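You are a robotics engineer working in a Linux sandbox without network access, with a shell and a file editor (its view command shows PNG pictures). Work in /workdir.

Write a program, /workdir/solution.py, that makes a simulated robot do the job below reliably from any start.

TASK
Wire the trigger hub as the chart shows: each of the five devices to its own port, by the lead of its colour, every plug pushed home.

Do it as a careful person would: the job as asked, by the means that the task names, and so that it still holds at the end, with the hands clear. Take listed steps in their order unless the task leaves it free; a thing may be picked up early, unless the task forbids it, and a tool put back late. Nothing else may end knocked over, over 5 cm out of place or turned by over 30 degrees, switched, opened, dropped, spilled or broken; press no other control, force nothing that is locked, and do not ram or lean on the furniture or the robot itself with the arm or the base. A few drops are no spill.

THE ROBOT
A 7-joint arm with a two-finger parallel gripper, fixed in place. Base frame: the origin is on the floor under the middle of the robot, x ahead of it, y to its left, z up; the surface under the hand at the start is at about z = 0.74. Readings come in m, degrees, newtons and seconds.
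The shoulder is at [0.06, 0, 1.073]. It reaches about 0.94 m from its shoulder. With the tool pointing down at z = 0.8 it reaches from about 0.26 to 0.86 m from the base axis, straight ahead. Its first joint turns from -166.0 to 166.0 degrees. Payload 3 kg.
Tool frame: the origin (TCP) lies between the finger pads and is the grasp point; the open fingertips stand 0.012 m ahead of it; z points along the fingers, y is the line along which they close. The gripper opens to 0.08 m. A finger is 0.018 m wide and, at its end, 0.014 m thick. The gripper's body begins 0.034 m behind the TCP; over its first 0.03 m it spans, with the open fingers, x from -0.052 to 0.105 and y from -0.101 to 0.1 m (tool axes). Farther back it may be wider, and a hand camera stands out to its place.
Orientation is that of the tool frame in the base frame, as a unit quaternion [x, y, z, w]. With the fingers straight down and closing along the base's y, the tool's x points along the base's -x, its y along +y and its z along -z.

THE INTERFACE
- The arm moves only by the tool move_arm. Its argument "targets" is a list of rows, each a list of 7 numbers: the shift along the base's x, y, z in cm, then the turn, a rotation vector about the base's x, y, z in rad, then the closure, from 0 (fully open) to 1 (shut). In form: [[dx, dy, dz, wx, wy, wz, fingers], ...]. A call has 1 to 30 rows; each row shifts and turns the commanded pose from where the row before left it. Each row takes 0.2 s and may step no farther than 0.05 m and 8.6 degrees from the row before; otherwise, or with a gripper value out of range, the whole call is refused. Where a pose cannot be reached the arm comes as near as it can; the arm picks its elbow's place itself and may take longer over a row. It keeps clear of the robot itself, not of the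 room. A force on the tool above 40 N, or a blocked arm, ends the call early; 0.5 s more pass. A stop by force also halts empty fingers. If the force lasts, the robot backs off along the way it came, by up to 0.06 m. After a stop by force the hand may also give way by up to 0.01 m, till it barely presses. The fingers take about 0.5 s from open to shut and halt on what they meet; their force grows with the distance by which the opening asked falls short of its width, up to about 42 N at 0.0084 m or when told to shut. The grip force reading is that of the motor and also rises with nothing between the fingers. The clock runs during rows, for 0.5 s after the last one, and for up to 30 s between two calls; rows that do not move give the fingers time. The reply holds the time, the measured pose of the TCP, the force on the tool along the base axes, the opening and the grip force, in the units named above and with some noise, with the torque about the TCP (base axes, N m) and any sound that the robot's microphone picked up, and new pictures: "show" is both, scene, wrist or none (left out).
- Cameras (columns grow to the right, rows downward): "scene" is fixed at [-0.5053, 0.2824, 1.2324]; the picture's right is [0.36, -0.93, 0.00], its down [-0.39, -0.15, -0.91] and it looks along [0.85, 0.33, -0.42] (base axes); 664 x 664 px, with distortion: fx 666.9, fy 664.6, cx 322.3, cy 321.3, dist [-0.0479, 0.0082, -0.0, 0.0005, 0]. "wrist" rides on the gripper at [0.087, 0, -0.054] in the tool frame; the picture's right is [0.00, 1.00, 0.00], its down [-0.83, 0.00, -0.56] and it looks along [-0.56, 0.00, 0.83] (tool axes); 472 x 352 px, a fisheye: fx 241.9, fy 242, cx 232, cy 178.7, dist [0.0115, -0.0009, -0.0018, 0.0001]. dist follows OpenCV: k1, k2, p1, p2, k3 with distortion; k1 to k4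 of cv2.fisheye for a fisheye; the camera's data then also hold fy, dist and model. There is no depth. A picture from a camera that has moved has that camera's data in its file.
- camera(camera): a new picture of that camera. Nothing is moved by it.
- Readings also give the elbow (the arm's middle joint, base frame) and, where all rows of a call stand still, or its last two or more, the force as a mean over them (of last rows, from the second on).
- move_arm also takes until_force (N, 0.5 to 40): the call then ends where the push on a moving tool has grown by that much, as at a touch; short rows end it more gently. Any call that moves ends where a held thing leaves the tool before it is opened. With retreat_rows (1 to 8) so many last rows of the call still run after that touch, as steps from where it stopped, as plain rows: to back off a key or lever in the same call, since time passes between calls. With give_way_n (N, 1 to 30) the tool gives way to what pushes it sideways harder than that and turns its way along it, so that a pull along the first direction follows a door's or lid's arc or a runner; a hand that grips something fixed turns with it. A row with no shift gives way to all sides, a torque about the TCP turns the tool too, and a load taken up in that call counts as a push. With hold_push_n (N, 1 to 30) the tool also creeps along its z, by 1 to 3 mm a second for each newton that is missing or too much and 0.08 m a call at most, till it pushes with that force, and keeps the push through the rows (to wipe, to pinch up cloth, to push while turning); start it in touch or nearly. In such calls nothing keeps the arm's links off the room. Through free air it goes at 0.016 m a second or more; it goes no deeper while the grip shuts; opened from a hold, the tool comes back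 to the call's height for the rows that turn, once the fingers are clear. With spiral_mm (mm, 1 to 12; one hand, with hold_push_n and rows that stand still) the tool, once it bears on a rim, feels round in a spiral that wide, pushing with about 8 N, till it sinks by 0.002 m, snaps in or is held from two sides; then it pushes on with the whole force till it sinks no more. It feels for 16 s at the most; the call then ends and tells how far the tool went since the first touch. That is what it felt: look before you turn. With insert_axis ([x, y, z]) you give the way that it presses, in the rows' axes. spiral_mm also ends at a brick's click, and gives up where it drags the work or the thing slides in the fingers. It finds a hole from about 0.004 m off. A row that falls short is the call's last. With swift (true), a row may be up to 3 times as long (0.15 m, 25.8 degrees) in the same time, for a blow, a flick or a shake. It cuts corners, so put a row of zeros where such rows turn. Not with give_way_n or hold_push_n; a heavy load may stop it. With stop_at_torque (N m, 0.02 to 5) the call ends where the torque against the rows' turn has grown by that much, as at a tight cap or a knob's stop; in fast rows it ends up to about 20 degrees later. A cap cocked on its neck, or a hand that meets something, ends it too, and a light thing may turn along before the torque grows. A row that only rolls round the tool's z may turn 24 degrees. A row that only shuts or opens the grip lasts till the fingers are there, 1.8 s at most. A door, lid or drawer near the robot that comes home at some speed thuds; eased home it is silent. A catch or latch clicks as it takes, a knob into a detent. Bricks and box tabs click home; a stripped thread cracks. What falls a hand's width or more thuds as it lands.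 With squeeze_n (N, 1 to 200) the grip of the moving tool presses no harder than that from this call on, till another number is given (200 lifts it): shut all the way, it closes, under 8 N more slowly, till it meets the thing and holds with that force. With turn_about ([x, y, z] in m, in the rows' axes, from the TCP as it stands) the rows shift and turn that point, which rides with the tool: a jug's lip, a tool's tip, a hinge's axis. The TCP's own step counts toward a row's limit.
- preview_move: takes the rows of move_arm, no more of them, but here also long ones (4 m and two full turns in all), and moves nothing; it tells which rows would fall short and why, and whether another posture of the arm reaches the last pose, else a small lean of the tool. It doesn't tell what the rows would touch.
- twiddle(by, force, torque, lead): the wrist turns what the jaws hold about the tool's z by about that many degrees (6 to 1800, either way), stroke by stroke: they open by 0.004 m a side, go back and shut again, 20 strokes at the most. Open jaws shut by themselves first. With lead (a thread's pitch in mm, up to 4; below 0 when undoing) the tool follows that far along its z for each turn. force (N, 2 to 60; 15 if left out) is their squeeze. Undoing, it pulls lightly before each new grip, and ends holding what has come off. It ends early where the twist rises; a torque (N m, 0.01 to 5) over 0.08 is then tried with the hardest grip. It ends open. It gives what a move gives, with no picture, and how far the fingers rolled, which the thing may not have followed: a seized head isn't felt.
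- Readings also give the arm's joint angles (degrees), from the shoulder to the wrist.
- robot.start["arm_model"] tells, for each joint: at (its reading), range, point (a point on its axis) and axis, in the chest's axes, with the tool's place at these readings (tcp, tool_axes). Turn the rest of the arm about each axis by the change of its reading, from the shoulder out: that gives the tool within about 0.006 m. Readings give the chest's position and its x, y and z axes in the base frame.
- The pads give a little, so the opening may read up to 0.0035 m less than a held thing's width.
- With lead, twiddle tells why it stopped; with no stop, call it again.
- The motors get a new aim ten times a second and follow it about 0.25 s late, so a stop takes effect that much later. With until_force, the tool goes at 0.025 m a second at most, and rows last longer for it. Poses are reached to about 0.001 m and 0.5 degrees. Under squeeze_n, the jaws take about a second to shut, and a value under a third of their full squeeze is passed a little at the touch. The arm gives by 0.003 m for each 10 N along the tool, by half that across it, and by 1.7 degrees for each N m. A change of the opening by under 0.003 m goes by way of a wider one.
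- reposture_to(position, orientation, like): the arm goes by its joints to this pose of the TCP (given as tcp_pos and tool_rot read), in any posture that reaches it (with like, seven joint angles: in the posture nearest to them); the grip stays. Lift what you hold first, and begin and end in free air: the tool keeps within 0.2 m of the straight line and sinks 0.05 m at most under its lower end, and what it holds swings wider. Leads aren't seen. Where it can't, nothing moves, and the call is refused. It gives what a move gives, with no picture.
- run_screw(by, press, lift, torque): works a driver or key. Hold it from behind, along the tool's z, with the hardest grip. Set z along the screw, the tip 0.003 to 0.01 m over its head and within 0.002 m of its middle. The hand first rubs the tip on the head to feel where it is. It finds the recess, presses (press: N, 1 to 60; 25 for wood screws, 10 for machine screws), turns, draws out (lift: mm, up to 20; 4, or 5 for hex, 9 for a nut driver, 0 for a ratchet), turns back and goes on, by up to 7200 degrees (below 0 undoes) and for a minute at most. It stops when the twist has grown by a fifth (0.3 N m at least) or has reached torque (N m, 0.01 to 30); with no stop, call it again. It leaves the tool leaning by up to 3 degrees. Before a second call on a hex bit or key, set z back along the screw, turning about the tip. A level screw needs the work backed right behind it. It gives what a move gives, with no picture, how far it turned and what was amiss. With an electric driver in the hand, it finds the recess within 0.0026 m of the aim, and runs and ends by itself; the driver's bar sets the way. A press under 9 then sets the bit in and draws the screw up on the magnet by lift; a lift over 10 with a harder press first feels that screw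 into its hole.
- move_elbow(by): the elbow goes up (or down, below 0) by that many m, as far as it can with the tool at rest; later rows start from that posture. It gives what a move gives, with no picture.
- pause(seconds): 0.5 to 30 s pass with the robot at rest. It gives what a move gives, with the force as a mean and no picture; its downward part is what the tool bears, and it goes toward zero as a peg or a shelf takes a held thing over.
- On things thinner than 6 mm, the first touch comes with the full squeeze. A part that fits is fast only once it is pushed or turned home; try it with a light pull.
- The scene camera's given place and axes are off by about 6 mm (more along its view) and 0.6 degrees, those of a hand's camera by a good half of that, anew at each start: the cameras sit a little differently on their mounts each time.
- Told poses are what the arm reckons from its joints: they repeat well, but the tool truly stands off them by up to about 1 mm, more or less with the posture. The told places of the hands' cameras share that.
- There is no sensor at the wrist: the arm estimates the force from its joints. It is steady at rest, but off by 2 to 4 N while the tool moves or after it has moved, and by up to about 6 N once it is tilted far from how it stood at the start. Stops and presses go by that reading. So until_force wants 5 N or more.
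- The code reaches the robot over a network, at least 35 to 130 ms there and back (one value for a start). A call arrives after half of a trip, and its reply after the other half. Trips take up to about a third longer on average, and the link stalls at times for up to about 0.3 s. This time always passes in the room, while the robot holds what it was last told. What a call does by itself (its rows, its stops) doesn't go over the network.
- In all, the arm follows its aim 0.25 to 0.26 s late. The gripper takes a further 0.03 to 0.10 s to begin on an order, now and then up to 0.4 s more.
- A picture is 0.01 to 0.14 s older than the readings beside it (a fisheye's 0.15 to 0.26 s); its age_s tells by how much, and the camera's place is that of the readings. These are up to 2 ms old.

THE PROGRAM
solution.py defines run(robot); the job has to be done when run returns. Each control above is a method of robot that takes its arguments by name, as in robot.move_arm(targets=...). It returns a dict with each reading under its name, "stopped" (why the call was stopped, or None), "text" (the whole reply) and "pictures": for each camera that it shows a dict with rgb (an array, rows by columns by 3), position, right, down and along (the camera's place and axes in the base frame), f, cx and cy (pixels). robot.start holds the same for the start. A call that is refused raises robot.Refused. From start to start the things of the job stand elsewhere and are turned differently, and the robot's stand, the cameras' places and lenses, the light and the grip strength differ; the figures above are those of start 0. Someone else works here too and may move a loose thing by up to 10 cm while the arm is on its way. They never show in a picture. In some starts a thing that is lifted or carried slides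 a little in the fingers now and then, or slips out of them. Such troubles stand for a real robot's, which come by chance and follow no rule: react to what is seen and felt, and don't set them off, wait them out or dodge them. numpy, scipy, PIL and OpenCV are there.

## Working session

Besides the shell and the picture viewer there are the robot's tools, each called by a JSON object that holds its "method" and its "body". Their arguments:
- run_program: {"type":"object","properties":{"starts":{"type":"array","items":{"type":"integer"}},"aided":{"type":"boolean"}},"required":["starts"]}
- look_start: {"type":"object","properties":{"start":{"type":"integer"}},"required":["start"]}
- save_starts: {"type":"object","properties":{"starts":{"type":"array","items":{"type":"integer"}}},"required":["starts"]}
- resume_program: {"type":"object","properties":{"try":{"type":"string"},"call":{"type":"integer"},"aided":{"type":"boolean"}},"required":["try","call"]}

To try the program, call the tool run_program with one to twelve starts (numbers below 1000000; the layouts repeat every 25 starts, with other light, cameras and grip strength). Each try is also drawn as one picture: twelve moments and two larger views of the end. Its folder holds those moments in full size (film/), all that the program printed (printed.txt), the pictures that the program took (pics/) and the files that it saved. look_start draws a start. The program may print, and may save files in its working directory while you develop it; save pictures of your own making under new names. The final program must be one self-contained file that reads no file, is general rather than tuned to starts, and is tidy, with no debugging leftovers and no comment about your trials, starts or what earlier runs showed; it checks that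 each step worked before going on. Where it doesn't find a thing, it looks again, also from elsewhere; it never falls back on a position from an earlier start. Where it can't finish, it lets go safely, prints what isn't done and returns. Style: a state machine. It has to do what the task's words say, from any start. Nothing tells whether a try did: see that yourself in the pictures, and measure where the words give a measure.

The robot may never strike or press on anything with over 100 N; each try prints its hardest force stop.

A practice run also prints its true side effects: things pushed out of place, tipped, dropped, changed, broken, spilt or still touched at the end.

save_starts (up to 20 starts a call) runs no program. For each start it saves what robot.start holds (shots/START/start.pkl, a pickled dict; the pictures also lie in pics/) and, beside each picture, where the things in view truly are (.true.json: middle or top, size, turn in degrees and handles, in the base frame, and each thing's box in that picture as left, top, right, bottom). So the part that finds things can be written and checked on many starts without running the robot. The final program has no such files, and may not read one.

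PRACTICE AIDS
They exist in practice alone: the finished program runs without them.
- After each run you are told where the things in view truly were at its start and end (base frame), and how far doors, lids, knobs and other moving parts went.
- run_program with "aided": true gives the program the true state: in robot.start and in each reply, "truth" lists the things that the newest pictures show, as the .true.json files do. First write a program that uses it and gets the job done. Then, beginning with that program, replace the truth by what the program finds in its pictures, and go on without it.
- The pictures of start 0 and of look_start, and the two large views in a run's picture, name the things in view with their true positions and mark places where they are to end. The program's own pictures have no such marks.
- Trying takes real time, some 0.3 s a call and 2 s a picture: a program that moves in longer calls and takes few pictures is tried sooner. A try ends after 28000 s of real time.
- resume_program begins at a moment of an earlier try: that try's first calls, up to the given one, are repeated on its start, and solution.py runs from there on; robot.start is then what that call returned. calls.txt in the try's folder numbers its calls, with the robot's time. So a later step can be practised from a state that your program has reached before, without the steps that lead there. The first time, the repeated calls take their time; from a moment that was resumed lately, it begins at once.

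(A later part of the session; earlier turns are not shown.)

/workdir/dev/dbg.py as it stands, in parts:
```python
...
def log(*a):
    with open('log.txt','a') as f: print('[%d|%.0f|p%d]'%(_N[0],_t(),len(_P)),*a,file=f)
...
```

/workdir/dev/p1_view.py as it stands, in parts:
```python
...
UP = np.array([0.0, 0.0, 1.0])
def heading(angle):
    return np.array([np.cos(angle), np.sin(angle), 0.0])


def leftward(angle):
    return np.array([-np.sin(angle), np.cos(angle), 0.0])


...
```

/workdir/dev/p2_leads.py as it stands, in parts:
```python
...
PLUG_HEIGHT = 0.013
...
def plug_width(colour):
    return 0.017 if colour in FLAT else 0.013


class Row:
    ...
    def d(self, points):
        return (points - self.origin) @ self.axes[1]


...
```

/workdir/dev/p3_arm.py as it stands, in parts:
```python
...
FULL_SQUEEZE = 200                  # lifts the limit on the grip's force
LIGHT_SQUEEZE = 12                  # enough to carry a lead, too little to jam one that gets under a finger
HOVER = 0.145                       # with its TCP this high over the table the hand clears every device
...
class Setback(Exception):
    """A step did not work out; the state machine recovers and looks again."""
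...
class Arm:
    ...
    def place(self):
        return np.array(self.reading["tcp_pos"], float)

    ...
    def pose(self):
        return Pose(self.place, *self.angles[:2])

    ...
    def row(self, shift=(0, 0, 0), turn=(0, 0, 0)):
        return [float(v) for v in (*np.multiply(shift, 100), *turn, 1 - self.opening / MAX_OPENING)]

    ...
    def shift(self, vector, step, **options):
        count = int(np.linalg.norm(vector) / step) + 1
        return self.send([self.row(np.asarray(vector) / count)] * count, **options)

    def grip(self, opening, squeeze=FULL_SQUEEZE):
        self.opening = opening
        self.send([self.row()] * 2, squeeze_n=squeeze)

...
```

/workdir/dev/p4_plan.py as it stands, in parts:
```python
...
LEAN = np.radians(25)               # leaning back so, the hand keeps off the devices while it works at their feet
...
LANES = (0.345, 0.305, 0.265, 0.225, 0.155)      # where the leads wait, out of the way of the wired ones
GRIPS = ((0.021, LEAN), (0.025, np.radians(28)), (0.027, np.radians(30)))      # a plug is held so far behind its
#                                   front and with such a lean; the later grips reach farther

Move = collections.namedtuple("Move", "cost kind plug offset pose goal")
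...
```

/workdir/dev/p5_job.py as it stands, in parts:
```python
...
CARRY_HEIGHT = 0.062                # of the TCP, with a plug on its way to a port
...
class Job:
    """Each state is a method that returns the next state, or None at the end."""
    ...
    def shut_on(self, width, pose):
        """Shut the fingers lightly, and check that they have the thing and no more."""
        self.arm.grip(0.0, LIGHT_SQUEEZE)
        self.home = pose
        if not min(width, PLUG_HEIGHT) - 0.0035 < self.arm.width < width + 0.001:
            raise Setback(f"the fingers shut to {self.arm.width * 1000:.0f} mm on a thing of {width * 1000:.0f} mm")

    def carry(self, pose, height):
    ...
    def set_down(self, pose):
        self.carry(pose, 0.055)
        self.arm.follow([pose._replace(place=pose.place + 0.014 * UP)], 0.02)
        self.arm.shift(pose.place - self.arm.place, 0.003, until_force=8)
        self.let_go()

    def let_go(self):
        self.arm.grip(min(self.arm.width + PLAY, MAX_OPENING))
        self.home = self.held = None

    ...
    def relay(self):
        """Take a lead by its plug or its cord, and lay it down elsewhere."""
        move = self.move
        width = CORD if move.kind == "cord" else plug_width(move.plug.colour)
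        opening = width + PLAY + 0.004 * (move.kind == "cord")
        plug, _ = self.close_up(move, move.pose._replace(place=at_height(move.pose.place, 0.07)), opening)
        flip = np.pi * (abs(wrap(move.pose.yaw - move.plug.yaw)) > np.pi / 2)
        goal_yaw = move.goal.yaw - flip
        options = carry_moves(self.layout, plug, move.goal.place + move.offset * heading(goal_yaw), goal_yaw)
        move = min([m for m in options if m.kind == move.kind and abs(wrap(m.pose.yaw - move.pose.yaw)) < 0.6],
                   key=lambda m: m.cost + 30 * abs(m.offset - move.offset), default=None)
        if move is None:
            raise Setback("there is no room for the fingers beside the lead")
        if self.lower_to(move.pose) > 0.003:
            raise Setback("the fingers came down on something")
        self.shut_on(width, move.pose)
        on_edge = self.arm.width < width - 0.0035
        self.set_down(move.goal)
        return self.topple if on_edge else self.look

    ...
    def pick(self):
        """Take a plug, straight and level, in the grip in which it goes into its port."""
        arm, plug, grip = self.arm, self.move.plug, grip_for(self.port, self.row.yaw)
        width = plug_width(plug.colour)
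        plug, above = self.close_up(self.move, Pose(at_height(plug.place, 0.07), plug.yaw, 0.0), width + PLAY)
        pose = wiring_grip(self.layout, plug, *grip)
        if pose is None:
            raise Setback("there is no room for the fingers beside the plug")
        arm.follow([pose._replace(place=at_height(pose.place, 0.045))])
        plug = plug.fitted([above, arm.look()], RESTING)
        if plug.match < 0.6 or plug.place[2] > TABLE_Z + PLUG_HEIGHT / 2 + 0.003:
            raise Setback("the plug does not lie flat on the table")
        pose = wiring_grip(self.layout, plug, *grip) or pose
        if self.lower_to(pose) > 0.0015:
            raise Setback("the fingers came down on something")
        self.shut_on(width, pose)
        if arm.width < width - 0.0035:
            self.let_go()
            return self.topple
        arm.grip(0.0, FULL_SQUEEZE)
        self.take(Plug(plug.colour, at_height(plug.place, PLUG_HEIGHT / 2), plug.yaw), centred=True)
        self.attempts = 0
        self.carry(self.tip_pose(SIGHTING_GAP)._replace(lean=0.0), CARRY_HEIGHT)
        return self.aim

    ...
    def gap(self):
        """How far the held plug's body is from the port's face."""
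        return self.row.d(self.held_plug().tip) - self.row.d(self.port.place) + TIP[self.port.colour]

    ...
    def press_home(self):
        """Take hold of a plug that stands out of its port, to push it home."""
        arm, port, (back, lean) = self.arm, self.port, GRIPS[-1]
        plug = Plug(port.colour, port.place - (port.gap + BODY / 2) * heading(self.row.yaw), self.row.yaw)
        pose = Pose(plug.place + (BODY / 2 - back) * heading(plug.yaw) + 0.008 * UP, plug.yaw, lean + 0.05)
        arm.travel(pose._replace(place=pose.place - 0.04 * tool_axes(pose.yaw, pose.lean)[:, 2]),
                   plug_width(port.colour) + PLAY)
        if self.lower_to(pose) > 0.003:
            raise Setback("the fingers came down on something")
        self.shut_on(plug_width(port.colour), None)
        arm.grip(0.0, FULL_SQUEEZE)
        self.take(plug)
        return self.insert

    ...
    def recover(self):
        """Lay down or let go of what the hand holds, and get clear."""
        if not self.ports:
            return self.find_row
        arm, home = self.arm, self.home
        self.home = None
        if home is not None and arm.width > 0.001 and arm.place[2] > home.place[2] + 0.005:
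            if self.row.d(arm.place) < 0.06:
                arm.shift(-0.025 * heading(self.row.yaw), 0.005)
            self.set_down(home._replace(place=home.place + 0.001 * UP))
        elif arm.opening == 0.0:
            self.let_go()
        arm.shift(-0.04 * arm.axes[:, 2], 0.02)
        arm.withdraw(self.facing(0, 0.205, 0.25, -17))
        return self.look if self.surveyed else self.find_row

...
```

```bash
cd /workdir/dev && cat p2_leads.py dbg.py lg.sh stats.py; ls /workdir /workdir/* | head -80
```

```text
# ----------------------------------------------------------------------- leads
BODY = 0.028                        # length of a plug's coloured body
PLUG_HEIGHT = 0.013
TIP = {"red": 0.009, "yellow": 0.013, "green": 0.009, "blue": 0.012, "purple": 0.008}
CORD = 0.004                        # a cord's thickness
LEAD_SPAN = 0.42                    # between the two plugs of a lead that lies straight
CORD_STEP = 0.008
CELL = 0.001
MAP_S, MAP_D = (-0.50, 0.48), (0.006, 0.46)


def plug_width(colour):
    return 0.017 if colour in FLAT else 0.013


class Row:
    """The line of the ports: s runs to the left along it, d from it toward the robot."""

    def __init__(self, hub, yaw):
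        self.origin, self.yaw = np.array([hub[0], hub[1], TABLE_Z]), yaw
        self.axes = np.array([leftward(yaw), -heading(yaw), UP])

    def at(self, s, d, height=0.0):
        return self.origin + np.stack(np.broadcast_arrays(s, d, height), -1) @ self.axes

    def s(self, points):
        return (points - self.origin) @ self.axes[0]

    def d(self, points):
        return (points - self.origin) @ self.axes[1]


class Plug:
    """A plug's pose: the middle of its body, the way its tip points, and how far the tip is raised."""

    def __init__(self, colour, place, yaw, pitch=0.0):
        self.colour, self.place, self.yaw, self.pitch = colour, place, yaw, pitch
        self.match = 0.0

    @property
    def axes(self):
        return Rotation.from_euler("ZY", [self.yaw, -self.pitch]).as_matrix()

    @property
    def tip(self):
        return self.place + self.axes[:, 0] * (BODY / 2 + TIP[self.colour])

    def moved(self, change):
        """The plug shifted along its own axes, turned and pitched."""
        return Plug(self.colour, self.place + self.axes @ change[:3], self.yaw + change[3], self.pitch + change[4])

    def world(self, points):
        return self.place + points @ self.axes.T

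    def outline(self, view):
        """Points of the body, in its own axes, that form its outline in the view, apart from the cord's root."""
        angle = np.linspace(0, 2 * np.pi, 24, endpoint=False)
        circle = np.column_stack([np.cos(angle), np.sin(angle)])
        section = np.sign(circle) * np.abs(circle) ** (0.15 if self.colour in FLAT else 1.0)
        section *= [plug_width(self.colour) / 2, PLUG_HEIGHT / 2]
        body = np.array([(x, *point) for x in (-BODY / 2, BODY / 2) for point in section])
        pixels = view.project(self.world(body))
        hull = cv2.convexHull(pixels.astype(np.float32), returnPoints=False).ravel()
        hull = np.append(hull, hull[0])
        run = np.append(0, np.cumsum(np.linalg.norm(np.diff(pixels[hull], axis=0), axis=1)))
        points = np.column_stack([np.interp(np.linspace(0, run[-1], 60, endpoint=False), run, v) for v in body[hull].T])
        root = np.array([(x, *point) for x in (-BODY / 2, -BODY / 2 - 0.015) for point in 0.0045 * circle])
        root = cv2.convexHull(view.project(self.world(root)).astype(np.float32))
        pixels = view.project(self.world(points))
        free = np.array([cv2.pointPolygonTest(root, (float(x), float(y)), False) < 0 for x, y in pixels])
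        return points[free & view.inside(pixels)]

    def fitted(self, views, slack, up_to=BODY):
        """The pose that fits the body's outline, from its back `up_to` so far; `slack` says how free each change is."""
        edges = [view.edge_distance(self.colour) for view in views]

        def gaps(x, outlines):
            plug = self.moved(x[:5] * slack)
            return np.concatenate([ndimage.map_coordinates(edge, view.project(plug.world(points)).T[::-1], order=1)
                                   for view, edge, points in zip(views, edges, outlines)]) - 0.3 * x[5]

        def misfit(x, outlines, softness):
            gap = gaps(x, outlines)
            return np.append(np.sign(gap) * softness * np.sqrt(np.log1p((gap / softness) ** 2)), x)

        x, probes = np.zeros(6), 0.01 * np.eye(6)
        for softness in (3.0, 1.2, 0.7):
            outlines = [self.moved(x[:5] * slack).outline(view) for view in views]
            outlines = [points[points[:, 0] <= up_to - BODY / 2 + 1e-6] for points in outlines]
            if min(map(len, outlines)) < 15:
                return Plug(self.colour, self.place, self.yaw, self.pitch)
            x = least_squares(misfit, x, lambda v, *args: np.transpose(
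                [misfit(v + probe, *args) - misfit(v - probe, *args) for probe in probes]) / 0.02,
                args=(outlines, softness), max_nfev=12).x
        plug = self.moved(x[:5] * slack)
        plug.match = np.mean(np.abs(gaps(x, outlines)) < 1.3)
        return plug


LYING = np.array([0.005, 0.005, 1e-5, 0.2, 1e-4])      # the slack of a plug that lies flat on the table,
RESTING = np.array([0.005, 0.005, 0.002, 0.2, 0.03])   # of one that may rest on something,
HELD = np.array([0.001, 0.001, 0.001, 0.01, 0.01])     # of one in the fingers,
SLID = np.array([0.002, 0.001, 0.005, 0.01, 0.15])     # of one that has slid in them
SEATED = np.array([0.005, 0.001, 1e-4, 0.01, 0.01])    # and of one in its port


def seating(view, port, yaw):
    """Whether the port holds a plug, and how far that stands out if it is not home."""
    home = Plug(port.colour, port.place - BODY / 2 * heading(yaw), yaw)
    starts = [home.moved([-gap, 0, 0, 0, 0]) for gap in np.linspace(0, TIP[port.colour], 3)]
    plug = max((start.fitted([view], SEATED, up_to=0.016) for start in starts), key=lambda plug: plug.match)
    gap, aside, _ = home.axes.T @ (home.place - plug.place)
    body = plug.world(box_corners(np.linspace(-BODY / 2 + 0.002, 0.002, 8), [-0.004, 0, 0.004], [0]))
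    if (plug.match < 0.6 or abs(aside) > 0.003 or not -0.006 < gap < TIP[port.colour] + 0.002
            or view.sample(view.label >= 0, body).mean() < 0.85 or view.sample(view.mask(port.colour), body).mean() < 0.5):
        return False, 0.0
    return True, gap if gap > 0.002 else 0.0


class Layout:
    """The table in front of the row as seen from above, each spot taken from the view that shows it best."""

    def __init__(self, row, views):
        self.row, self.views = row, views
        self.points = row.at(*np.meshgrid(np.arange(*MAP_S, CELL), np.arange(*MAP_D, CELL)), CORD)
        self.label = np.full(self.points.shape[:2], -1, np.int8)
        finest = np.full(self.label.shape, np.inf)
        for view in views:
            label = view.sample(np.where(view.hand, -2, view.label), self.points, -2)
            grain = view.grain(self.points)
            better = (label > -2) & (grain < finest)
            self.label[better], finest[better] = label[better], grain[better]
        self.thick = {colour: cv2.morphologyEx(self.mask(colour), cv2.MORPH_OPEN, disc(4)) for colour in COLOURS}

    def mask(self, colour):
        return (self.label == COLOURS.index(colour)).astype(np.uint8)

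    def others(self, colour):
        return ((self.label >= 0) & (self.label != COLOURS.index(colour))).astype(np.uint8)

    def sample(self, layer, points):
        cells = np.array([self.row.d(points) - MAP_D[0], self.row.s(points) - MAP_S[0]]) / CELL
        return ndimage.map_coordinates(layer, cells.reshape(2, -1), float, order=1).reshape(cells.shape[1:])

    def plugs(self, colour, wired):
        """The loose plugs of this colour, from the right to the left; those in the wired ports are left out."""
        own, found = self.mask(colour).astype(np.float32), []
        fill, smooth = cv2.GaussianBlur(own, (0, 0), 6), cv2.blur(own, (5, 5))
        yaws = np.linspace(-np.pi, np.pi, 72, endpoint=False)
        ways = np.array([heading(yaw) for yaw in yaws])[:, None]
        while fill.max() > 0.55 and len(found) < 2:
            cell = np.unravel_index(fill.argmax(), fill.shape)
            cv2.circle(fill, (int(cell[1]), int(cell[0])), 22, 0, -1)
            place = self.points[cell] + (PLUG_HEIGHT / 2 - CORD) * UP
            behind = self.sample(smooth, place - ways * np.arange(0.012, 0.04, 0.002)[:, None]).mean(1)
            view = min(self.views, key=lambda v: v.grain(place) + v.sample(v.hand, place, 1))
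            plug = Plug(colour, place, yaws[behind.argmax()]).fitted([view], LYING)
            if (plug.match > 0.5 and np.linalg.norm(plug.place - place) < BODY / 2
                    and not any(self.may_sit_in(plug, port) for port in wired)):
                found.append(plug)
        return sorted(found, key=lambda plug: self.row.s(plug.place))

    def may_sit_in(self, plug, port):
        """Whether what looks like a plug on the table may be one that sits higher up, in this port."""
        seat = port.place - BODY / 2 * heading(self.row.yaw)
        return any(np.linalg.norm(view.on_plane(view.project(plug.place), seat, UP) - seat) < BODY
                   for view in self.views)

    def cord(self, plug, length=0.2):
        """Points along the cord that leaves a plug."""
        worth = cv2.GaussianBlur(self.mask(plug.colour) + np.float32(0.3) * self.others(plug.colour), (0, 0), 1.5)
        paths = (plug.place - BODY / 2 * heading(plug.yaw))[None, None]
        yaws, scores = np.array([plug.yaw + np.pi]), np.zeros(1)
        turns = np.linspace(-0.3, 0.3, 7)
        for _ in range(int(length / CORD_STEP)):
            yaws = (yaws[:, None] + turns).ravel()
            paths = np.repeat(paths, len(turns), 0)
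            ends = paths[:, -1] + CORD_STEP * np.column_stack([np.cos(yaws), np.sin(yaws), 0 * yaws])
            scores = (scores[:, None] - 2 * turns ** 2).ravel() + self.sample(worth, ends)
            best = np.argsort(-scores)[:80]
            paths, yaws, scores = np.concatenate([paths, ends[:, None]], 1)[best], yaws[best], scores[best]
        return paths[0]

    def pieces(self, colour):
        """The stretches of a lead that show, each under its own number; specks are left out."""
        numbers, _ = ndimage.label(self.mask(colour), np.ones((3, 3)))
        return numbers * (np.bincount(numbers.ravel())[numbers] > 20)

    def around(self, colour, radius):
        return cv2.dilate((self.pieces(colour) > 0).astype(np.uint8), disc(radius)) > 0

    def meetings(self, colour, other):
        """The places where two leads cross or touch, one for each 0.1 m along the row."""
        points = self.points[self.around(colour, 4) & self.around(other, 4)]
        stretch = self.row.s(points) // 0.1
        return [points[stretch == number].mean(0) for number in np.unique(stretch)]

    def is_cut(self, colour, other, place):
        """Whether the other lead passes over this one near a place, so that it shows in two stretches."""
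        near = self.around(other, 4) & (np.linalg.norm(self.points - place, axis=-1) < 0.1)
        return np.count_nonzero(np.unique(self.pieces(colour)[near])) > 1


# ======================= development hooks =======================
import functools
_J=None
def _t(): return _J.arm.reading['time_s']
MAX_SETBACKS=14; MAX_EFFORT=16
_N=[0]; _P=[]
def log(*a):
    with open('log.txt','a') as f: print('[%d|%.0f|p%d]'%(_N[0],_t(),len(_P)),*a,file=f)
def sd(p): return '(%.3f,%.3f)'%(_J.row.s(p),_J.row.d(p))
def _truth(plug):
    T=[t for t in _J.arm.reading.get('truth',[]) if t['name']==plug.colour+' plug']
    if not T: return ''
    t=min(T,key=lambda t:np.linalg.norm(np.array(t['centre'])-plug.place))
    y=np.radians(t['yaw']+90)
    if abs(wrap(y-plug.yaw))>np.pi/2: y+=np.pi
    p=np.array(t['centre'])+(0.0195-TIP[plug.colour]/2-0.014)*heading(y)
    p[2]=np.mean(t['foot_top_z'])
    return 'err %s yaw %.0f pitch %.1f tilt %s ft %s'%(np.round(plug.axes.T@(plug.place-p)*1000,1),np.degrees(wrap(plug.yaw-y)),np.degrees(plug.pitch),t['tilt'],t['foot_top_z'])
_fit=Plug.fitted
def _fitted(self,views,slack,**k):
    r=_fit(self,views,slack,**k)
    if views[-1].place[2]<0.97 and slack is not SEATED:
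        nm=[k for k in ('LYING','RESTING','HELD','SLID','SEATED') if globals()[k] is slack]
        log('   fit',nm,self.colour,'m=%.2f'%r.match,'d',np.round(self.axes.T@(r.place-self.place)*1000,1),'%.1f %.1f'%(np.degrees(r.yaw-self.yaw),np.degrees(r.pitch-self.pitch)),_truth(r), '| prior',_truth(self) if nm==['HELD'] else '')
    if slack is HELD or (slack is SEATED):
        import pickle
        pickle.dump(dict(kind='HELD' if slack is HELD else 'SEATED',reading={k:v for k,v in _J.arm.reading.items()},mount=_J.arm.mount,plug=(self.colour,self.place,self.yaw,self.pitch),yaw=_J.row.yaw,ports=[(p.colour,p.place) for p in _J.ports]),open('fit_%04d.pkl'%_N[0],'wb'))
    return r
Plug.fitted=_fitted
_seat=seating
def seating(view,port,yaw):
    home=Plug(port.colour, port.place - BODY / 2 * heading(yaw), yaw); f=_fit(home,[view],SEATED,up_to=0.016)
    log('   seat m=%.2f'%f.match,np.round(home.axes.T@(f.place-home.place)*1000,1))
    return _seat(view,port,yaw)
_str=Arm.straighten
def _straighten(self):
    q=self.reading['joint angles']; t=_t(); p=self.place; _str(self)
    if _t()>t: log('   straighten',q,'->',self.reading['joint angles'],'%.1fs'%(_t()-t),np.round(self.place-p,3))
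Arm.straighten=_straighten
_send=Arm.send
_STD=('time_s','tcp_pos','tool_rot','force','wrist_torque','grip_width','gripper_force','joint angles','elbow','chest position','chest axes',"joints allow a turn about the tool's z of",'stops so far')
def _sendlog(self,rows,**o):
    r=_send(self,rows,**o); _N[0]+=(len(rows)+29)//30
    if 'show' in o:
        _P.append(_N[0]); q=self.reading['joint angles']
        if abs(q[1]*np.sin(np.radians(q[2])))>35: log('   STRAY',q)
    ex=[x[:220] for x in self.reading['text'].split('\n') if x.split(':')[0] not in _STD and x.strip() and 'picture' not in x and 'truth' not in x and not x.startswith('mean force')]
    if _J.row is not None and (ex or o.get('squeeze_n',200)<200 or 'until_force' in o or 'hold_push_n' in o or not r):
        log('   send',{k:v for k,v in o.items() if k!='insert_axis'},sd(self.place),'h=%.4f'%(self.place[2]-TABLE_Z),'F',np.round(_J.row.axes@np.array(self.reading['force']),1),'w',self.width,ex)
    return r
Arm.send=_sendlog
PAL=np.array([[0,0,255],[0,200,255],[0,160,0],[255,80,0],[200,0,160],[230,230,230]],np.uint8)
def _map(J):
    im=PAL[J.layout.label].copy(); row=J.row
    px=lambda p:(int((row.s(p)-MAP_S[0])/CELL),int((row.d(p)-MAP_D[0])/CELL))
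    for c in COLOURS:
        for p in J.plugs[c]: cv2.line(im,px(p.place),px(p.tip),(0,0,0),2)
    m=J.move
    if m is not None:
        cv2.circle(im,px(m.pose.place),14,(0,0,0),2)
        if m.goal is not None: cv2.arrowedLine(im,px(m.pose.place),px(m.goal.place),(90,90,90),2,tipLength=0.08)
    im=cv2.resize(np.ascontiguousarray(im[:,::-1]),None,fx=0.5,fy=0.5,interpolation=cv2.INTER_AREA)
    cv2.putText(im,'%d %s'%(_N[0],m.kind if m else ''),(3,222),0,0.5,(0,0,0),1)
    cv2.imwrite('map_%04d.png'%_N[0],im)
def _wrap(name):
    f=getattr(Job,name)
    @functools.wraps(f)
    def g(self,*a):
        try: r=f(self,*a)
        except Exception as e:
            log(name,'RAISED',repr(e)); raise
        if name=='choose':
            m=self.move; _map(self)
            log('choose ->',r.__name__, r.__name__ in ('sweep','pick','relay') and (m.kind,m.plug.colour,'%.3f'%m.offset,sd(m.pose.place),'%.0f'%np.degrees(wrap(m.pose.yaw-self.row.yaw)),m.goal and sd(m.goal.place),'%.2f'%m.cost),'q',self.arm.reading['joint angles'])
        elif name=='measure_ports':
            log('mount',np.round(self.arm.mount[:3]*1000,1),np.round(np.degrees(self.arm.mount[3:]),2),self.row.origin,np.degrees(self.row.yaw),[(p.colour[0],sd(p.place),round(p.place[2],4),len(p.sightings)) for p in self.ports])
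        elif name=='assign_lane': log('lanes',self.lanes)
        elif name=='lies_under_another': log('under',a[0],r)
        elif name=='insert': log('insert',str(self.port),'snap',self.arm.snapped,'gap %.1f'%(self.gap()*1000),'->',r.__name__)
        elif name=='inspect': log('inspect',[(str(p),p.wired,round(p.gap,4)) for p in a[0]])
        return r
    setattr(Job,name,g)
for _n in 'find_row find_devices measure_ports look choose sweep relay topple pick aim insert release press_home verify recover inspect assign_lane lies_under_another'.split():
    if hasattr(Job,_n): _wrap(_n)
def run(robot):
    global _J
    _pm=robot.preview_move
    _J=Job(robot); _J.run()
    print('time',_t(),'effort',dict(_J.effort),'setbacks',_J.setbacks)
#!/bin/bash
# lg.sh run [from-line]
cut -c1-${W:-230} /workdir/runs/$1/log.txt | sed -e 's/stopped in row \([0-9]*\): the force on the tool changed.*/STOP \1/' -e 's/ q \[.*//' | tail -n +${2:-1}
import sys,re,glob
for run in sys.argv[1:]:
    L=open(run+'/log.txt').read().split('\n'); print('==',run)
    seats=[]
    for i,l in enumerate(L):
        if "['HELD']" in l:
            m=re.search(r"HELD'\] (\w+) m=(\S+) d (\[.*?\]) \S+ (\S+) err (\[.*?\]) yaw (\S+) pitch (\S+) tilt (\S+) .*prior err (\[.*?\])",l)
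            n=re.search(r"SLID'\] (\w+) m=(\S+) d (\[.*?\]) \S+ (\S+) err (\[.*?\])",L[i+1])
            if m and n: print(l.split(']')[0],m[1],'H m',m[2],'d',m[3],'err',m[5],'| S m',n[2],'d',n[3],n[4],'| tilt',m[8],'prior',m[9])
            elif not m: print(l[:70],'|',L[i+1][15:75])
        if '] insert' in l:
            sp=any('spiral' in x for x in L[i-2:i]); nx=[x for x in L[i:i+3] if 'seat' in x]
            print('      ',l.split('] ',1)[1][11:],'SPIRAL' if sp else '',nx[0].split('seat')[1] if nx else '')
        if 'RAISED' in l: print('   !!',l[:150])
/workdir/solution.py

/workdir:
dev
pics
runs
shots
solution.py
start0
tmp

/workdir/dev:
base.py
build.sh
cam.py
dbg.py
e1.py
e2.py
e3.py
e4.py
e5.py
e6.py
e7.py
e8.py
ik.py
lg.sh
m1.py
m2.py
m3.py
m4.py
mont.py
p1_view.py
p2_leads.py
p3_arm.py
p4_plan.py
p5_job.py
pics.py
stats.py
sub.py
t1.py
t10.py
t11.py
t12.py
t13.py
t14.py
t15.py
t16.py
t17.py
t18.py
t2.py
t3.py
t4.py
t5.py
t6.py
t7.py
t8.py
t9.py
util.py

/workdir/pics:

/workdir/runs:
002_start1
003_start1
004_start1
005_start1
006_start0
006_start1
006_start7
006_start8
007_start1
007_start7
008_start1
008_start3
008_start7
008_start8
009_start0
009_start1
010_start0
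010_start1
```

```bash
cd /workdir/dev && cat sub.py && python3 - <<'EOF'
def sub(f,a,b):
    s=open(f).read(); assert s.count(a)==1,(f,a,s.count(a)); open(f,'w').write(s.replace(a,b))
f='p5_job.py'
sub(f,'''        """Shut the fingers lightly, and check that they have the thing and no more."""
        self.arm.grip(0.0, LIGHT_SQUEEZE)
        self.home = pose
        if not min(width, PLUG_HEIGHT) - 0.0035 < self.arm.width < width + 0.001:
            raise Setback(f"the fingers shut to {self.arm.width * 1000:.0f} mm on a thing of {width * 1000:.0f} mm")
''','''        """Grip a thing, hard only once the fingers feel it and nothing else; tells whether it stands on edge."""
        self.arm.grip(0.0, LIGHT_SQUEEZE)
        self.home, felt = pose, self.arm.width
        if not min(width, PLUG_HEIGHT) - 0.0035 < felt < width + 0.001:
            raise Setback(f"the fingers shut to {felt * 1000:.0f} mm on a thing of {width * 1000:.0f} mm")
        self.arm.grip(0.0)
        return felt < width - 0.0035
''')
sub(f,'''        self.shut_on(width, move.pose)
        on_edge = self.arm.width < width - 0.0035
''','''        on_edge = self.shut_on(width, move.pose)
''')
sub(f,'''        self.shut_on(width, pose)
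        if arm.width < width - 0.0035:
            self.let_go()
            return self.topple
        arm.grip(0.0, FULL_SQUEEZE)
''','''        on_edge = self.shut_on(width, pose)
        if on_edge:
            self.let_go()
            return self.topple
''')
sub(f,'''        self.shut_on(plug_width(port.colour), None)
        arm.grip(0.0, FULL_SQUEEZE)
''','''        self.shut_on(plug_width(port.colour), None)
''')
sub(f,'''            if self.row.d(arm.place) < 0.06:
                arm.shift(-0.025 * heading(self.row.yaw), 0.005)
            self.set_down(home._replace(place=home.place + 0.001 * UP))
        elif''','''            self.put_back(home._replace(place=home.place + 0.001 * UP))
        elif''')
sub(f,'''    def let_go(self):
''','''    def put_back(self, pose):
        """Lay the held thing down where it was taken, or failing that where the hand is."""
        if self.row.d(self.arm.place) < 0.06:
            self.arm.shift(-0.025 * heading(self.row.yaw), 0.005)
        try:
            self.set_down(pose)
        except Setback:
            self.arm.shift((pose.place[2] - self.arm.place[2]) * UP, 0.003, until_force=8)
            self.let_go()

    def let_go(self):
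''')
sub('p3_arm.py','LIGHT_SQUEEZE = 12                  # enough to carry a lead, too little to jam one that gets under a finger',
 'LIGHT_SQUEEZE = 12                  # enough to feel a thing\'s width, too little to jam a cord that gets under a finger')
sub('p4_plan.py','''GRIPS = ((0.021, LEAN), (0.025, np.radians(28)), (0.027, np.radians(30)))      # a plug is held so far behind its
#                                   front and with such a lean; the later grips reach farther
''','''# A plug is held so far behind its front, and with such a lean; the later grips reach farther.
GRIPS = ((0.021, LEAN), (0.025, np.radians(28)), (0.027, np.radians(30)))
''')
EOF
cat > fault.py <<'EOF'


# ======================= fault injection (development only) =======================
_C=collections.Counter()
_tip=Job.tip_pose
_OFF={1:(0.0025,0),4:(0,0.0025),7:(-0.002,-0.0015),10:(0.004,0.0)}
def _tip2(self,gap,height=None):
    p=_tip(self,gap,height)
    if height is None and gap<0.01 and (_C['aim'] in _OFF):
        a,b=_OFF[_C['aim']]
        p=p._replace(place=p.place+a*leftward(self.row.yaw)+b*UP)
    return p
Job.tip_pose=_tip2
_aim=Job.aim
@functools.wraps(_aim)
def _aim2(self):
    _C['aim']+=1
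    if _C['aim'] in _OFF: log('FAULT aim offset',_OFF[_C['aim']])
    return _aim(self)
Job.aim=_aim2
_ins=Job.insert
@functools.wraps(_ins)
def _ins2(self):
    _C['ins']+=1
    if _C['ins'] in (2,8) and not self.port.wired:
        log('FAULT short insertion')
        self.arm.shift((self.gap()-0.004)*heading(self.row.yaw),0.0012,until_force=18)
        self.arm.snapped=_C['ins']==2
        return self.release
    return _ins(self)
Job.insert=_ins2
_carry=Job.carry
def _carry2(self,pose,height):
    _carry(self,pose,height)
    if height==CARRY_HEIGHT:
        _C['carry']+=1
        if _C['carry'] in (5,9):
            log('FAULT drop')
            self.arm.grip(0.03); self.arm.grip(0.0)
Job.carry=_carry2
EOF
./build.sh dbg.py fault.py
```

```text
def sub(f,*pairs):
    s=open(f).read()
    for a,b in pairs:
        assert s.count(a)==1,(f,a,s.count(a))
        s=s.replace(a,b)
    open(f,'w').write(s)
def between(f,a,b,new):
    s=open(f).read(); i=s.index(a); j=s.index(b,i) if b else len(s)
    open(f,'w').write(s[:i]+new+s[j:])
1447 ../solution.py
```

{"method": "run_program", "body": {"starts": [301,303,307,310], "aided": true}}

```text
start 301: the program ran to its end; ended at 1252 s after 746 calls; force stops 0; side effects: none; picture: runs/026_start301/film.png
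truly, at the start (base frame, m): blue lead middle [0.61, -0.072, 0.743]; blue plug middle [0.617, 0.143, 0.746], turned -2.0 degrees; blue plug middle [0.6, -0.287, 0.746], turned 178.0 degrees; red lead middle [0.506, -0.038, 0.743]; red plug middle [0.49, 0.175, 0.746], turned 4.0 degrees; red plug middle [0.522, -0.251, 0.746], turned -176.0 degrees; yellow lead middle [0.644, -0.196, 0.743]; yellow plug middle [0.647, -0.412, 0.746], turned -179.0 degrees; yellow plug middle [0.641, 0.02, 0.746], turned 1.0 degrees; green lead middle [0.458, -0.19, 0.743]; green plug middle [0.488, -0.402, 0.746], turned -172.0 degrees; green plug middle [0.429, 0.022, 0.746], turned 8.0 degrees; purple lead middle [0.555, -0.211, 0.743]; purple plug middle [0.572, -0.423, 0.746], turned -175.0 degrees; purple plug middle [0.536, 0.002, 0.746], turned 5.0 degrees
truly, at the end (base frame, m): blue lead middle [0.57, 0.03, 0.754]; blue plug middle [0.667, 0.155, 0.772], turned -90.0 degrees; blue plug middle [0.667, -0.092, 0.771], turned -93.0 degrees; red lead middle [0.554, 0.004, 0.756]; red plug middle [0.666, 0.05, 0.772], turned -90.0 degrees; red plug middle [0.666, -0.051, 0.772], turned -90.0 degrees; yellow lead middle [0.559, -0.217, 0.754]; yellow plug middle [0.668, -0.305, 0.772], turned -90.0 degrees; yellow plug middle [0.668, -0.135, 0.772], turned -90.0 degrees; green lead middle [0.557, -0.306, 0.756]; green plug middle [0.665, -0.38, 0.772], turned -90.0 degrees; green plug middle [0.666, -0.219, 0.772], turned -90.0 degrees; purple lead middle [0.579, -0.318, 0.758]; purple plug middle [0.665, -0.46, 0.772], turned -90.0 degrees; purple plug middle [0.665, -0.177, 0.772], turned -90.0 degrees; wiring chart middle [0.87, -0.188, 0.873], turned -89.0 degrees
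aim: the plug has slid in the fingers
All five devices are wired to the hub.
time 1251.6 effort {'green': 4, 'red': 9, 'purple': 7, 'blue': 6, 'yellow': 7} setbacks 1

start 303: the program ran to its end; ended at 1257 s after 747 calls; force stops 0; side effects: none; picture: runs/026_start303/film.png
truly, at the start (base frame, m): blue lead middle [0.248, 0.631, 0.743]; blue plug middle [0.032, 0.636, 0.746], turned 88.0 degrees; blue plug middle [0.463, 0.624, 0.746], turned -92.0 degrees; red lead middle [0.038, 0.563, 0.743]; red plug middle [-0.176, 0.567, 0.746], turned 89.0 degrees; red plug middle [0.251, 0.559, 0.746], turned -91.0 degrees; yellow lead middle [0.309, 0.673, 0.743]; yellow plug middle [0.525, 0.66, 0.746], turned -93.0 degrees; yellow plug middle [0.094, 0.684, 0.746], turned 87.0 degrees; green lead middle [0.344, 0.53, 0.743]; green plug middle [0.557, 0.545, 0.746], turned -86.0 degrees; green plug middle [0.131, 0.516, 0.746], turned 94.0 degrees; purple lead middle [0.235, 0.592, 0.743]; purple plug middle [0.449, 0.586, 0.746], turned -91.0 degrees; purple plug middle [0.022, 0.596, 0.746], turned 89.0 degrees
truly, at the end (base frame, m): blue lead middle [0.021, 0.621, 0.754]; blue plug middle [-0.105, 0.717, 0.772], turned 0.0 degrees; blue plug middle [0.143, 0.717, 0.772], turned 0.0 degrees; red lead middle [0.048, 0.604, 0.756]; red plug middle [0.0, 0.716, 0.772], turned 0.0 degrees; red plug middle [0.101, 0.716, 0.773], turned 0.0 degrees; yellow lead middle [0.267, 0.609, 0.754]; yellow plug middle [0.355, 0.718, 0.772], turned 0.0 degrees; yellow plug middle [0.185, 0.718, 0.772], turned 1.0 degrees; green lead middle [0.356, 0.608, 0.756]; green plug middle [0.43, 0.716, 0.772], turned 0.0 degrees; green plug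 middle [0.269, 0.716, 0.772], turned 0.0 degrees; purple lead middle [0.368, 0.629, 0.758]; purple plug middle [0.51, 0.716, 0.772], turned 0.0 degrees; purple plug middle [0.227, 0.716, 0.772], turned 0.0 degrees; wiring chart middle [0.157, 0.923, 0.873], turned 0.0 degrees
aim: the plug has slid in the fingers
press_home: the fingers shut to 0 mm on a thing of 13 mm
aim: the plug has slid in the fingers
All five devices are wired to the hub.
time 1256.7 effort {'green': 4, 'red': 11, 'purple': 6, 'blue': 5, 'yellow': 6} setbacks 3

start 307: the program ran to its end; ended at 1598 s after 929 calls; force stops 0; side effects: none; picture: runs/026_start307/film.png
truly, at the start (base frame, m): blue lead middle [-0.057, 0.663, 0.743]; blue plug middle [-0.27, 0.626, 0.746], turned 100.0 degrees; blue plug middle [0.155, 0.698, 0.746], turned -80.0 degrees; red lead middle [-0.003, 0.556, 0.743]; red plug middle [-0.217, 0.55, 0.746], turned 91.0 degrees; red plug middle [0.211, 0.561, 0.746], turned -89.0 degrees; yellow lead middle [0.131, 0.638, 0.744]; yellow plug middle [0.341, 0.588, 0.746], turned -103.0 degrees; yellow plug middle [-0.079, 0.689, 0.747], turned 77.0 degrees; green lead middle [0.066, 0.478, 0.743]; green plug middle [0.275, 0.524, 0.746], turned -78.0 degrees; green plug middle [-0.143, 0.433, 0.746], turned 102.0 degrees; purple lead middle [0.051, 0.615, 0.744]; purple plug middle [0.265, 0.628, 0.747], turned -90.0 degrees; purple plug middle [-0.161, 0.599, 0.746], turned 92.0 degrees; new element middle [0.565, 0.605, 0.765], turned 0.0 degrees
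truly, at the end (base frame, m): blue lead middle [-0.124, 0.641, 0.754]; blue plug middle [-0.255, 0.717, 0.772], turned 0.0 degrees; blue plug middle [-0.007, 0.717, 0.772], turned 0.0 degrees; red lead middle [-0.121, 0.678, 0.764]; red plug middle [-0.15, 0.715, 0.771], turned 176.0 degrees; red plug middle [-0.049, 0.716, 0.772], turned 180.0 degrees; yellow lead middle [0.124, 0.608, 0.757]; yellow plug middle [0.205, 0.718, 0.772], turned 180.0 degrees; yellow plug middle [0.035, 0.718, 0.772], turned -180.0 degrees; green lead middle [0.206, 0.608, 0.757]; green plug middle [0.28, 0.715, 0.772], turned 0.0 degrees; green plug middle [0.119, 0.716, 0.773], turned 0.0 degrees; purple lead middle [0.218, 0.628, 0.759]; purple plug middle [0.36, 0.715, 0.771], turned -1.0 degrees; purple plug middle [0.077, 0.715, 0.772], turned 0.0 degrees; wiring chart middle [0.06, 0.924, 0.873], turned -1.0 degrees
aim: the plug has slid in the fingers
aim: the plug has slid in the fingers
sweep: the red lead is not where it was
All five devices are wired to the hub.
time 1597.9 effort {'green': 4, 'red': 16, 'purple': 9, 'yellow': 6, 'blue': 8} setbacks 3

start 310: the program ran to its end; ended at 1181 s after 663 calls; force stops 0; side effects: none; picture: runs/026_start310/film.png
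truly, at the start (base frame, m): blue lead middle [0.609, -0.218, 0.743]; blue plug middle [0.615, -0.002, 0.746], turned -2.0 degrees; blue plug middle [0.602, -0.433, 0.746], turned 178.0 degrees; red lead middle [0.492, -0.123, 0.743]; red plug middle [0.468, 0.089, 0.746], turned 6.0 degrees; red plug middle [0.515, -0.335, 0.746], turned -174.0 degrees; yellow lead middle [0.645, -0.221, 0.743]; yellow plug middle [0.64, -0.437, 0.746], turned 179.0 degrees; yellow plug middle [0.647, -0.005, 0.746], turned -1.0 degrees; green lead middle [0.436, -0.189, 0.743]; green plug middle [0.451, -0.402, 0.746], turned -176.0 degrees; green plug middle [0.421, 0.025, 0.746], turned 4.0 degrees; purple lead middle [0.531, -0.211, 0.743]; purple plug middle [0.525, -0.425, 0.746], turned 179.0 degrees; purple plug middle [0.535, 0.002, 0.746], turned -1.0 degrees
truly, at the end (base frame, m): blue lead middle [0.57, -0.023, 0.754]; blue plug middle [0.667, 0.105, 0.772], turned -89.0 degrees; blue plug middle [0.667, -0.143, 0.772], turned -90.0 degrees; red lead middle [0.554, -0.049, 0.755]; red plug middle [0.666, 0.0, 0.772], turned -90.0 degrees; red plug middle [0.666, -0.101, 0.772], turned -90.0 degrees; yellow lead middle [0.559, -0.266, 0.754]; yellow plug middle [0.668, -0.355, 0.772], turned -90.0 degrees; yellow plug middle [0.668, -0.185, 0.772], turned -90.0 degrees; green lead middle [0.557, -0.356, 0.756]; green plug middle [0.666, -0.43, 0.772], turned -90.0 degrees; green plug middle [0.666, -0.269, 0.772], turned -89.0 degrees; purple lead middle [0.579, -0.368, 0.758]; purple plug middle [0.665, -0.51, 0.772], turned -90.0 degrees; purple plug middle [0.665, -0.227, 0.772], turned -89.0 degrees; wiring chart middle [0.874, -0.185, 0.873], turned -90.0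 degrees
aim: the plug has slid in the fingers
All five devices are wired to the hub.
time 1181.2 effort {'green': 4, 'red': 7, 'purple': 6, 'blue': 5, 'yellow': 5} setbacks 1
```

```bash
cd /workdir/runs && for r in 026_start301 026_start303; do echo == $r; grep -n -A9 FAULT $r/log.txt | grep -v "fit \[" | cut -c1-250 | sed -e 's/stopped in row \([0-9]*\): the force on the tool changed[^]]*/STOP \1/' -e 's/ q \[.*//' | grep -v "choose" | head -70; done
```

```text
== 026_start301
101:[269|464|p65] FAULT aim offset (0.0025, 0)
104-[277|474|p66]    send {'until_force': 18} (-0.167,0.033) h=0.0407 F [-0.4  2.5  0.7] w 0.0118 ["STOP 12
105-[278|480|p66]    send {'hold_push_n': 20, 'spiral_mm': 4} (-0.170,0.019) h=0.0412 F [-0.3  3.1  0.1] w 0.0118 ['the tool went since the first touch: [0.0137, -0.0029, 0.0006]', 'heard: snap', 'stopped in row 5: it sank and bears again, or is held
106-[278|480|p66] insert the yellow port of the device snap True gap -2.0 -> release
107-[287|495|p69]    seat m=1.00 [0.2 0.5 0. ]
108-[287|495|p69] inspect [('the yellow port of the device', True, 0.0)]
--
116:[301|516|p72] FAULT short insertion
117-[302|519|p72]    send {'until_force': 18} (-0.000,0.026) h=0.0391 F [ 1.3  9.3 -1. ] w 0.0118 []
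118-[311|534|p75]    seat m=0.96 [ 0.4 -0.6 -0. ]
119-[311|534|p75] inspect [('the yellow port of the hub', True, np.float64(0.0055))]
121-[317|544|p75]    send {'until_force': 10} (-0.001,0.033) h=0.0397 F [-0.3 -0.3 -0.4] w 0.0211 []
122-[318|546|p75]    send {'squeeze_n': 12} (-0.001,0.033) h=0.0396 F [-0.1 -0.5 -0.1] w 0.0122 []
123-[320|549|p75]    send {'until_force': 18} (-0.000,0.027) h=0.0399 F [ 1.2 15.8  2.1] w 0.0116 ['heard: snap']
124-[320|549|p75] insert the yellow port of the hub snap True gap -0.3 -> release
125-[327|562|p77]    straighten [1.4, 10.6, -36.9, 118.3, -3.7, 67.2, -33.8] -> [-29.4, 8.6, -4.9, 118.0, -9.6, 68.0, -29.5] 2.1s [ 0. -0.  0.]
--
144:[368|633|p86] FAULT aim offset (0, 0.0025)
147-[376|644|p87]    send {'until_force': 18} (0.290,0.021) h=0.0409 F [-0.3  1.1 -2.7] w 0.0161 ['heard: snap', "STOP 20
148-[376|644|p87] insert the blue port of the device snap True gap -0.5 -> release
149-[383|658|p89]    straighten [2.9, 10.3, -38.4, 118.6, -3.8, 67.0, -33.8] -> [-28.0, 8.4, -6.4, 118.2, -9.0, 68.0, -29.9] 2.3s [-0.  0.  0.]
150-[385|662|p90]    seat m=0.96 [ 0.2 -0.4 -0. ]
151-[385|662|p90] inspect [('the blue port of the device', True, 0.0)]
--
157:[396|683|p92] FAULT drop
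160-[400|686|p93] aim RAISED Setback('the plug has slid in the fingers')
163-[415|710|p96]    send {'until_force': 10} (-0.335,0.115) h=0.0130 F [-0.3  0.8  1. ] w 0.0251 []
164-[416|711|p96]    send {'squeeze_n': 12} (-0.335,0.115) h=0.0130 F [-0.1  0.7  0.8] w 0.0165 []
165-[420|718|p96]    send {'until_force': 8} (-0.400,0.265) h=0.0152 F [-0.4  0.8  0.4] w 0.0161 []
--
183:[466|797|p106] FAULT aim offset (-0.002, -0.0015)
186-[474|809|p107]    send {'until_force': 18} (-0.043,0.020) h=0.0402 F [0.8 1.7 0. ] w 0.0163 ['heard: snap', "STOP 17
187-[474|809|p107] insert the purple port of the hub snap True gap -1.2 -> release
188-[483|824|p110]    seat m=1.00 [-0.1 -0.4 -0. ]
189-[483|824|p110] inspect [('the purple port of the hub', True, 0.0)]
--
197:[495|847|p113] FAULT short insertion
198-[496|850|p113]    send {'until_force': 18} (0.084,0.024) h=0.0410 F [0.9 2.8 0. ] w 0.0116 []
199-[505|865|p116]    seat m=0.77 [ 4.1 -3.  -0. ]
200-[507|867|p117]    seat m=0.96 [ 3.1 -2.  -0. ]
201-[509|870|p118]    seat m=0.23 [20.1  0.1  0. ]
202-[509|870|p118] inspect [('the red port of the hub', True, 0.0), ('the red port of the device', False, 0.0)]
204-[515|880|p118]    send {'until_force': 10} (0.084,0.027) h=0.0396 F [-1.3  1.1  0. ] w 0.0211 []
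205-[516|881|p118]    send {'squeeze_n': 12} (0.084,0.027) h=0.0396 F [-1.3  1.2 -0.1] w 0.0114 []
206-[518|885|p118]    send {'until_force': 18} (0.084,0.021) h=0.0406 F [-0.6  0.9  0.2] w 0.0008 ['stopped in row 6: the held thing left the tool; the commanded pose is now the measured one']
--
225:[559|959|p128] FAULT drop
228-[566|970|p129]    send {'until_force': 18} (0.085,0.019) h=0.0594 F [-0.6  0.  -0.7] w 0.0 []
229-[566|970|p129] insert the red port of the hub snap False gap -7.4 -> release
230-[573|982|p131]    straighten [-65.2, 9.9, 32.5, 118.2, -15.9, 68.9, -25.0] -> [-29.8, 8.4, -4.3, 118.5, -9.8, 67.7, -29.6] 2.3s [ 0.  0. -0.]
231-[575|987|p132]    seat m=0.23 [19.8  0.3  0. ]
232-[577|990|p133]    seat m=0.19 [19.8  0.1  0. ]
233-[579|992|p134]    seat m=0.23 [19.8 -0.1  0. ]
234-[579|992|p134] inspect [('the red port of the hub', False, 0.0), ('the red port of the device', False, 0.0)]
--
246:[607|1041|p139] FAULT aim offset (0.004, 0.0)
249-[611|1048|p140]    send {'until_force': 18} (0.087,0.027) h=0.0414 F [-2.1  3.4 -1.5] w 0.0118 ["STOP 13
250-[612|1052|p140]    send {'hold_push_n': 20, 'spiral_mm': 4} (0.084,0.018) h=0.0414 F [-1.6  2.5  0. ] w 0.0118 ['the tool went since the first touch: [0.0093, -0.0032, 0.0003]', 'heard: snap', 'stopped in row 5: it sank and bears again, or is hel
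251-[612|1052|p140] insert the red port of the hub snap True gap -2.2 -> release
252-[621|1068|p143]    seat m=1.00 [0.8 0.6 0. ]
253-[621|1068|p143] inspect [('the red port of the hub', True, 0.0)]
== 026_start303
82:[233|392|p56] FAULT aim offset (0.0025, 0)
85-[241|404|p57]    send {'until_force': 18} (-0.168,0.019) h=0.0410 F [-1.3 -0.4  0.9] w 0.0118 ['heard: snap', "STOP 22
86-[241|404|p57] insert the yellow port of the device snap True gap -1.5 -> release
87-[248|416|p59]    straighten [67.1, 12.7, 29.7, 114.1, -4.4, 71.9, 8.8] -> [91.9, 11.2, 3.4, 114.0, 1.1, 71.9, 4.7] 1.8s [-0.  0.  0.]
88-[250|421|p60]    seat m=1.00 [ 1.   0.2 -0. ]
89-[250|421|p60] inspect [('the yellow port of the device', True, 0.0)]
--
97:[269|447|p63] FAULT short insertion
98-[270|450|p63]    send {'until_force': 18} (0.001,0.026) h=0.0418 F [2.4 4.6 0.1] w 0.012 []
99-[279|466|p66]    seat m=1.00 [0.4 0.8 0. ]
100-[279|466|p66] inspect [('the yellow port of the hub', True, 0.0)]
104-[288|480|p68]    send {'until_force': 10} (-0.118,0.226) h=0.0154 F [-0.   0.9  0.9] w 0.025 []
105-[289|482|p68]    send {'squeeze_n': 12} (-0.118,0.226) h=0.0154 F [-0.6  0.1  0.8] w 0.0166 []
--
117:[320|532|p74] FAULT aim offset (0, 0.0025)
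120-[328|543|p75]    send {'until_force': 18} (0.292,0.022) h=0.0420 F [ 0.2  0.  -2.2] w 0.0165 ['heard: snap', "STOP 21
121-[328|543|p75] insert the blue port of the device snap True gap -0.5 -> release
122-[337|561|p78]    seat m=1.00 [1.5 1.4 0. ]
123-[337|561|p78] inspect [('the blue port of the device', True, 0.0)]
126-[341|571|p80]    STRAY [93.6, 53.9, -43.0, 112.1, 36.8, 16.6, 35.8]
--
130:[347|581|p80] FAULT drop
133-[351|584|p81] aim RAISED Setback('the plug has slid in the fingers')
136-[363|607|p84]    send {'until_force': 10} (-0.378,0.144) h=0.0136 F [ 0.4 -2.6 -0.5] w 0.025 []
137-[364|609|p84]    send {'squeeze_n': 12} (-0.378,0.144) h=0.0137 F [ 0.4 -2.2 -0.7] w 0.0166 []
138-[368|615|p84]    send {'until_force': 8} (-0.400,0.265) h=0.0147 F [ 1.  -1.2 -1. ] w 0.0163 []
--
167:[432|731|p99] FAULT aim offset (-0.002, -0.0015)
170-[440|740|p100]    send {'until_force': 18} (-0.043,0.031) h=0.0381 F [1.7 2.4 1.9] w 0.0165 ["STOP 9]
171-[441|746|p100]    send {'hold_push_n': 20, 'spiral_mm': 4} (-0.040,0.022) h=0.0401 F [-0.3  0.2  0.8] w 0.0165 ['the tool went since the first touch: [-0.0025, 0.0089, 0.0018]', 'heard: snap', 'stopped in row 5: it sank and bears again, or is hel
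172-[441|746|p100] insert the purple port of the hub snap True gap 0.1 -> release
173-[450|762|p103]    seat m=1.00 [1.4 0.7 0. ]
174-[450|762|p103] inspect [('the purple port of the hub', True, 0.0)]
--
182:[469|790|p106] FAULT short insertion
183-[470|792|p106]    send {'until_force': 18} (0.086,0.026) h=0.0412 F [1.5 2.  2.2] w 0.0118 []
184-[479|808|p109]    seat m=0.81 [ 4.9 -1.9 -0. ]
185-[481|811|p110]    seat m=0.19 [20.6  0.1  0. ]
186-[481|811|p110] inspect [('the red port of the hub', True, 0.0), ('the red port of the device', False, 0.0)]
188-[487|820|p110]    send {'until_force': 10} (0.084,0.027) h=0.0392 F [ 1.4 -0.8  0.9] w 0.021 []
189-[488|822|p110]    send {'squeeze_n': 12} (0.084,0.027) h=0.0400 F [ 0.5 -1.2  1.5] w 0.0 []
190-[488|822|p110] press_home RAISED Setback('the fingers shut to 0 mm on a thing of 13 mm')
191-[498|841|p113]    seat m=0.42 [10.8 -3.1 -0. ]
--
211:[545|922|p123] FAULT drop
214-[549|925|p124] aim RAISED Setback('the plug has slid in the fingers')
217-[563|947|p127]    send {'until_force': 10} (0.078,0.103) h=0.0161 F [-1.  -2.1  1.3] w 0.021 []
218-[564|948|p127]    send {'squeeze_n': 12} (0.078,0.103) h=0.0160 F [-1.5 -0.6  1.5] w 0.0122 []
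219-[568|956|p127]    send {'until_force': 8} (-0.051,0.304) h=0.0164 F [ 0.  -1.5 -1. ] w 0.0118 []
--
234:[600|1021|p136] FAULT aim offset (0.004, 0.0)
237-[608|1031|p137]    send {'until_force': 18} (0.090,0.028) h=0.0406 F [0.8 1.7 1.2] w 0.012 ["STOP 11]
238-[609|1037|p137]    send {'hold_push_n': 20, 'spiral_mm': 4} (0.086,0.019) h=0.0422 F [0.9 1.5 0.4] w 0.012 ['the tool went since the first touch: [0.0041, 0.0094, 0.0015]', 'heard: snap', 'stopped in row 5: it sank and bears again, or is held fro
239-[609|1037|p137] insert the red port of the hub snap True gap -1.3 -> release
240-[618|1053|p140]    seat m=1.00 [1.5 1.9 0. ]
241-[618|1053|p140] inspect [('the red port of the hub', True, 0.0)]
```

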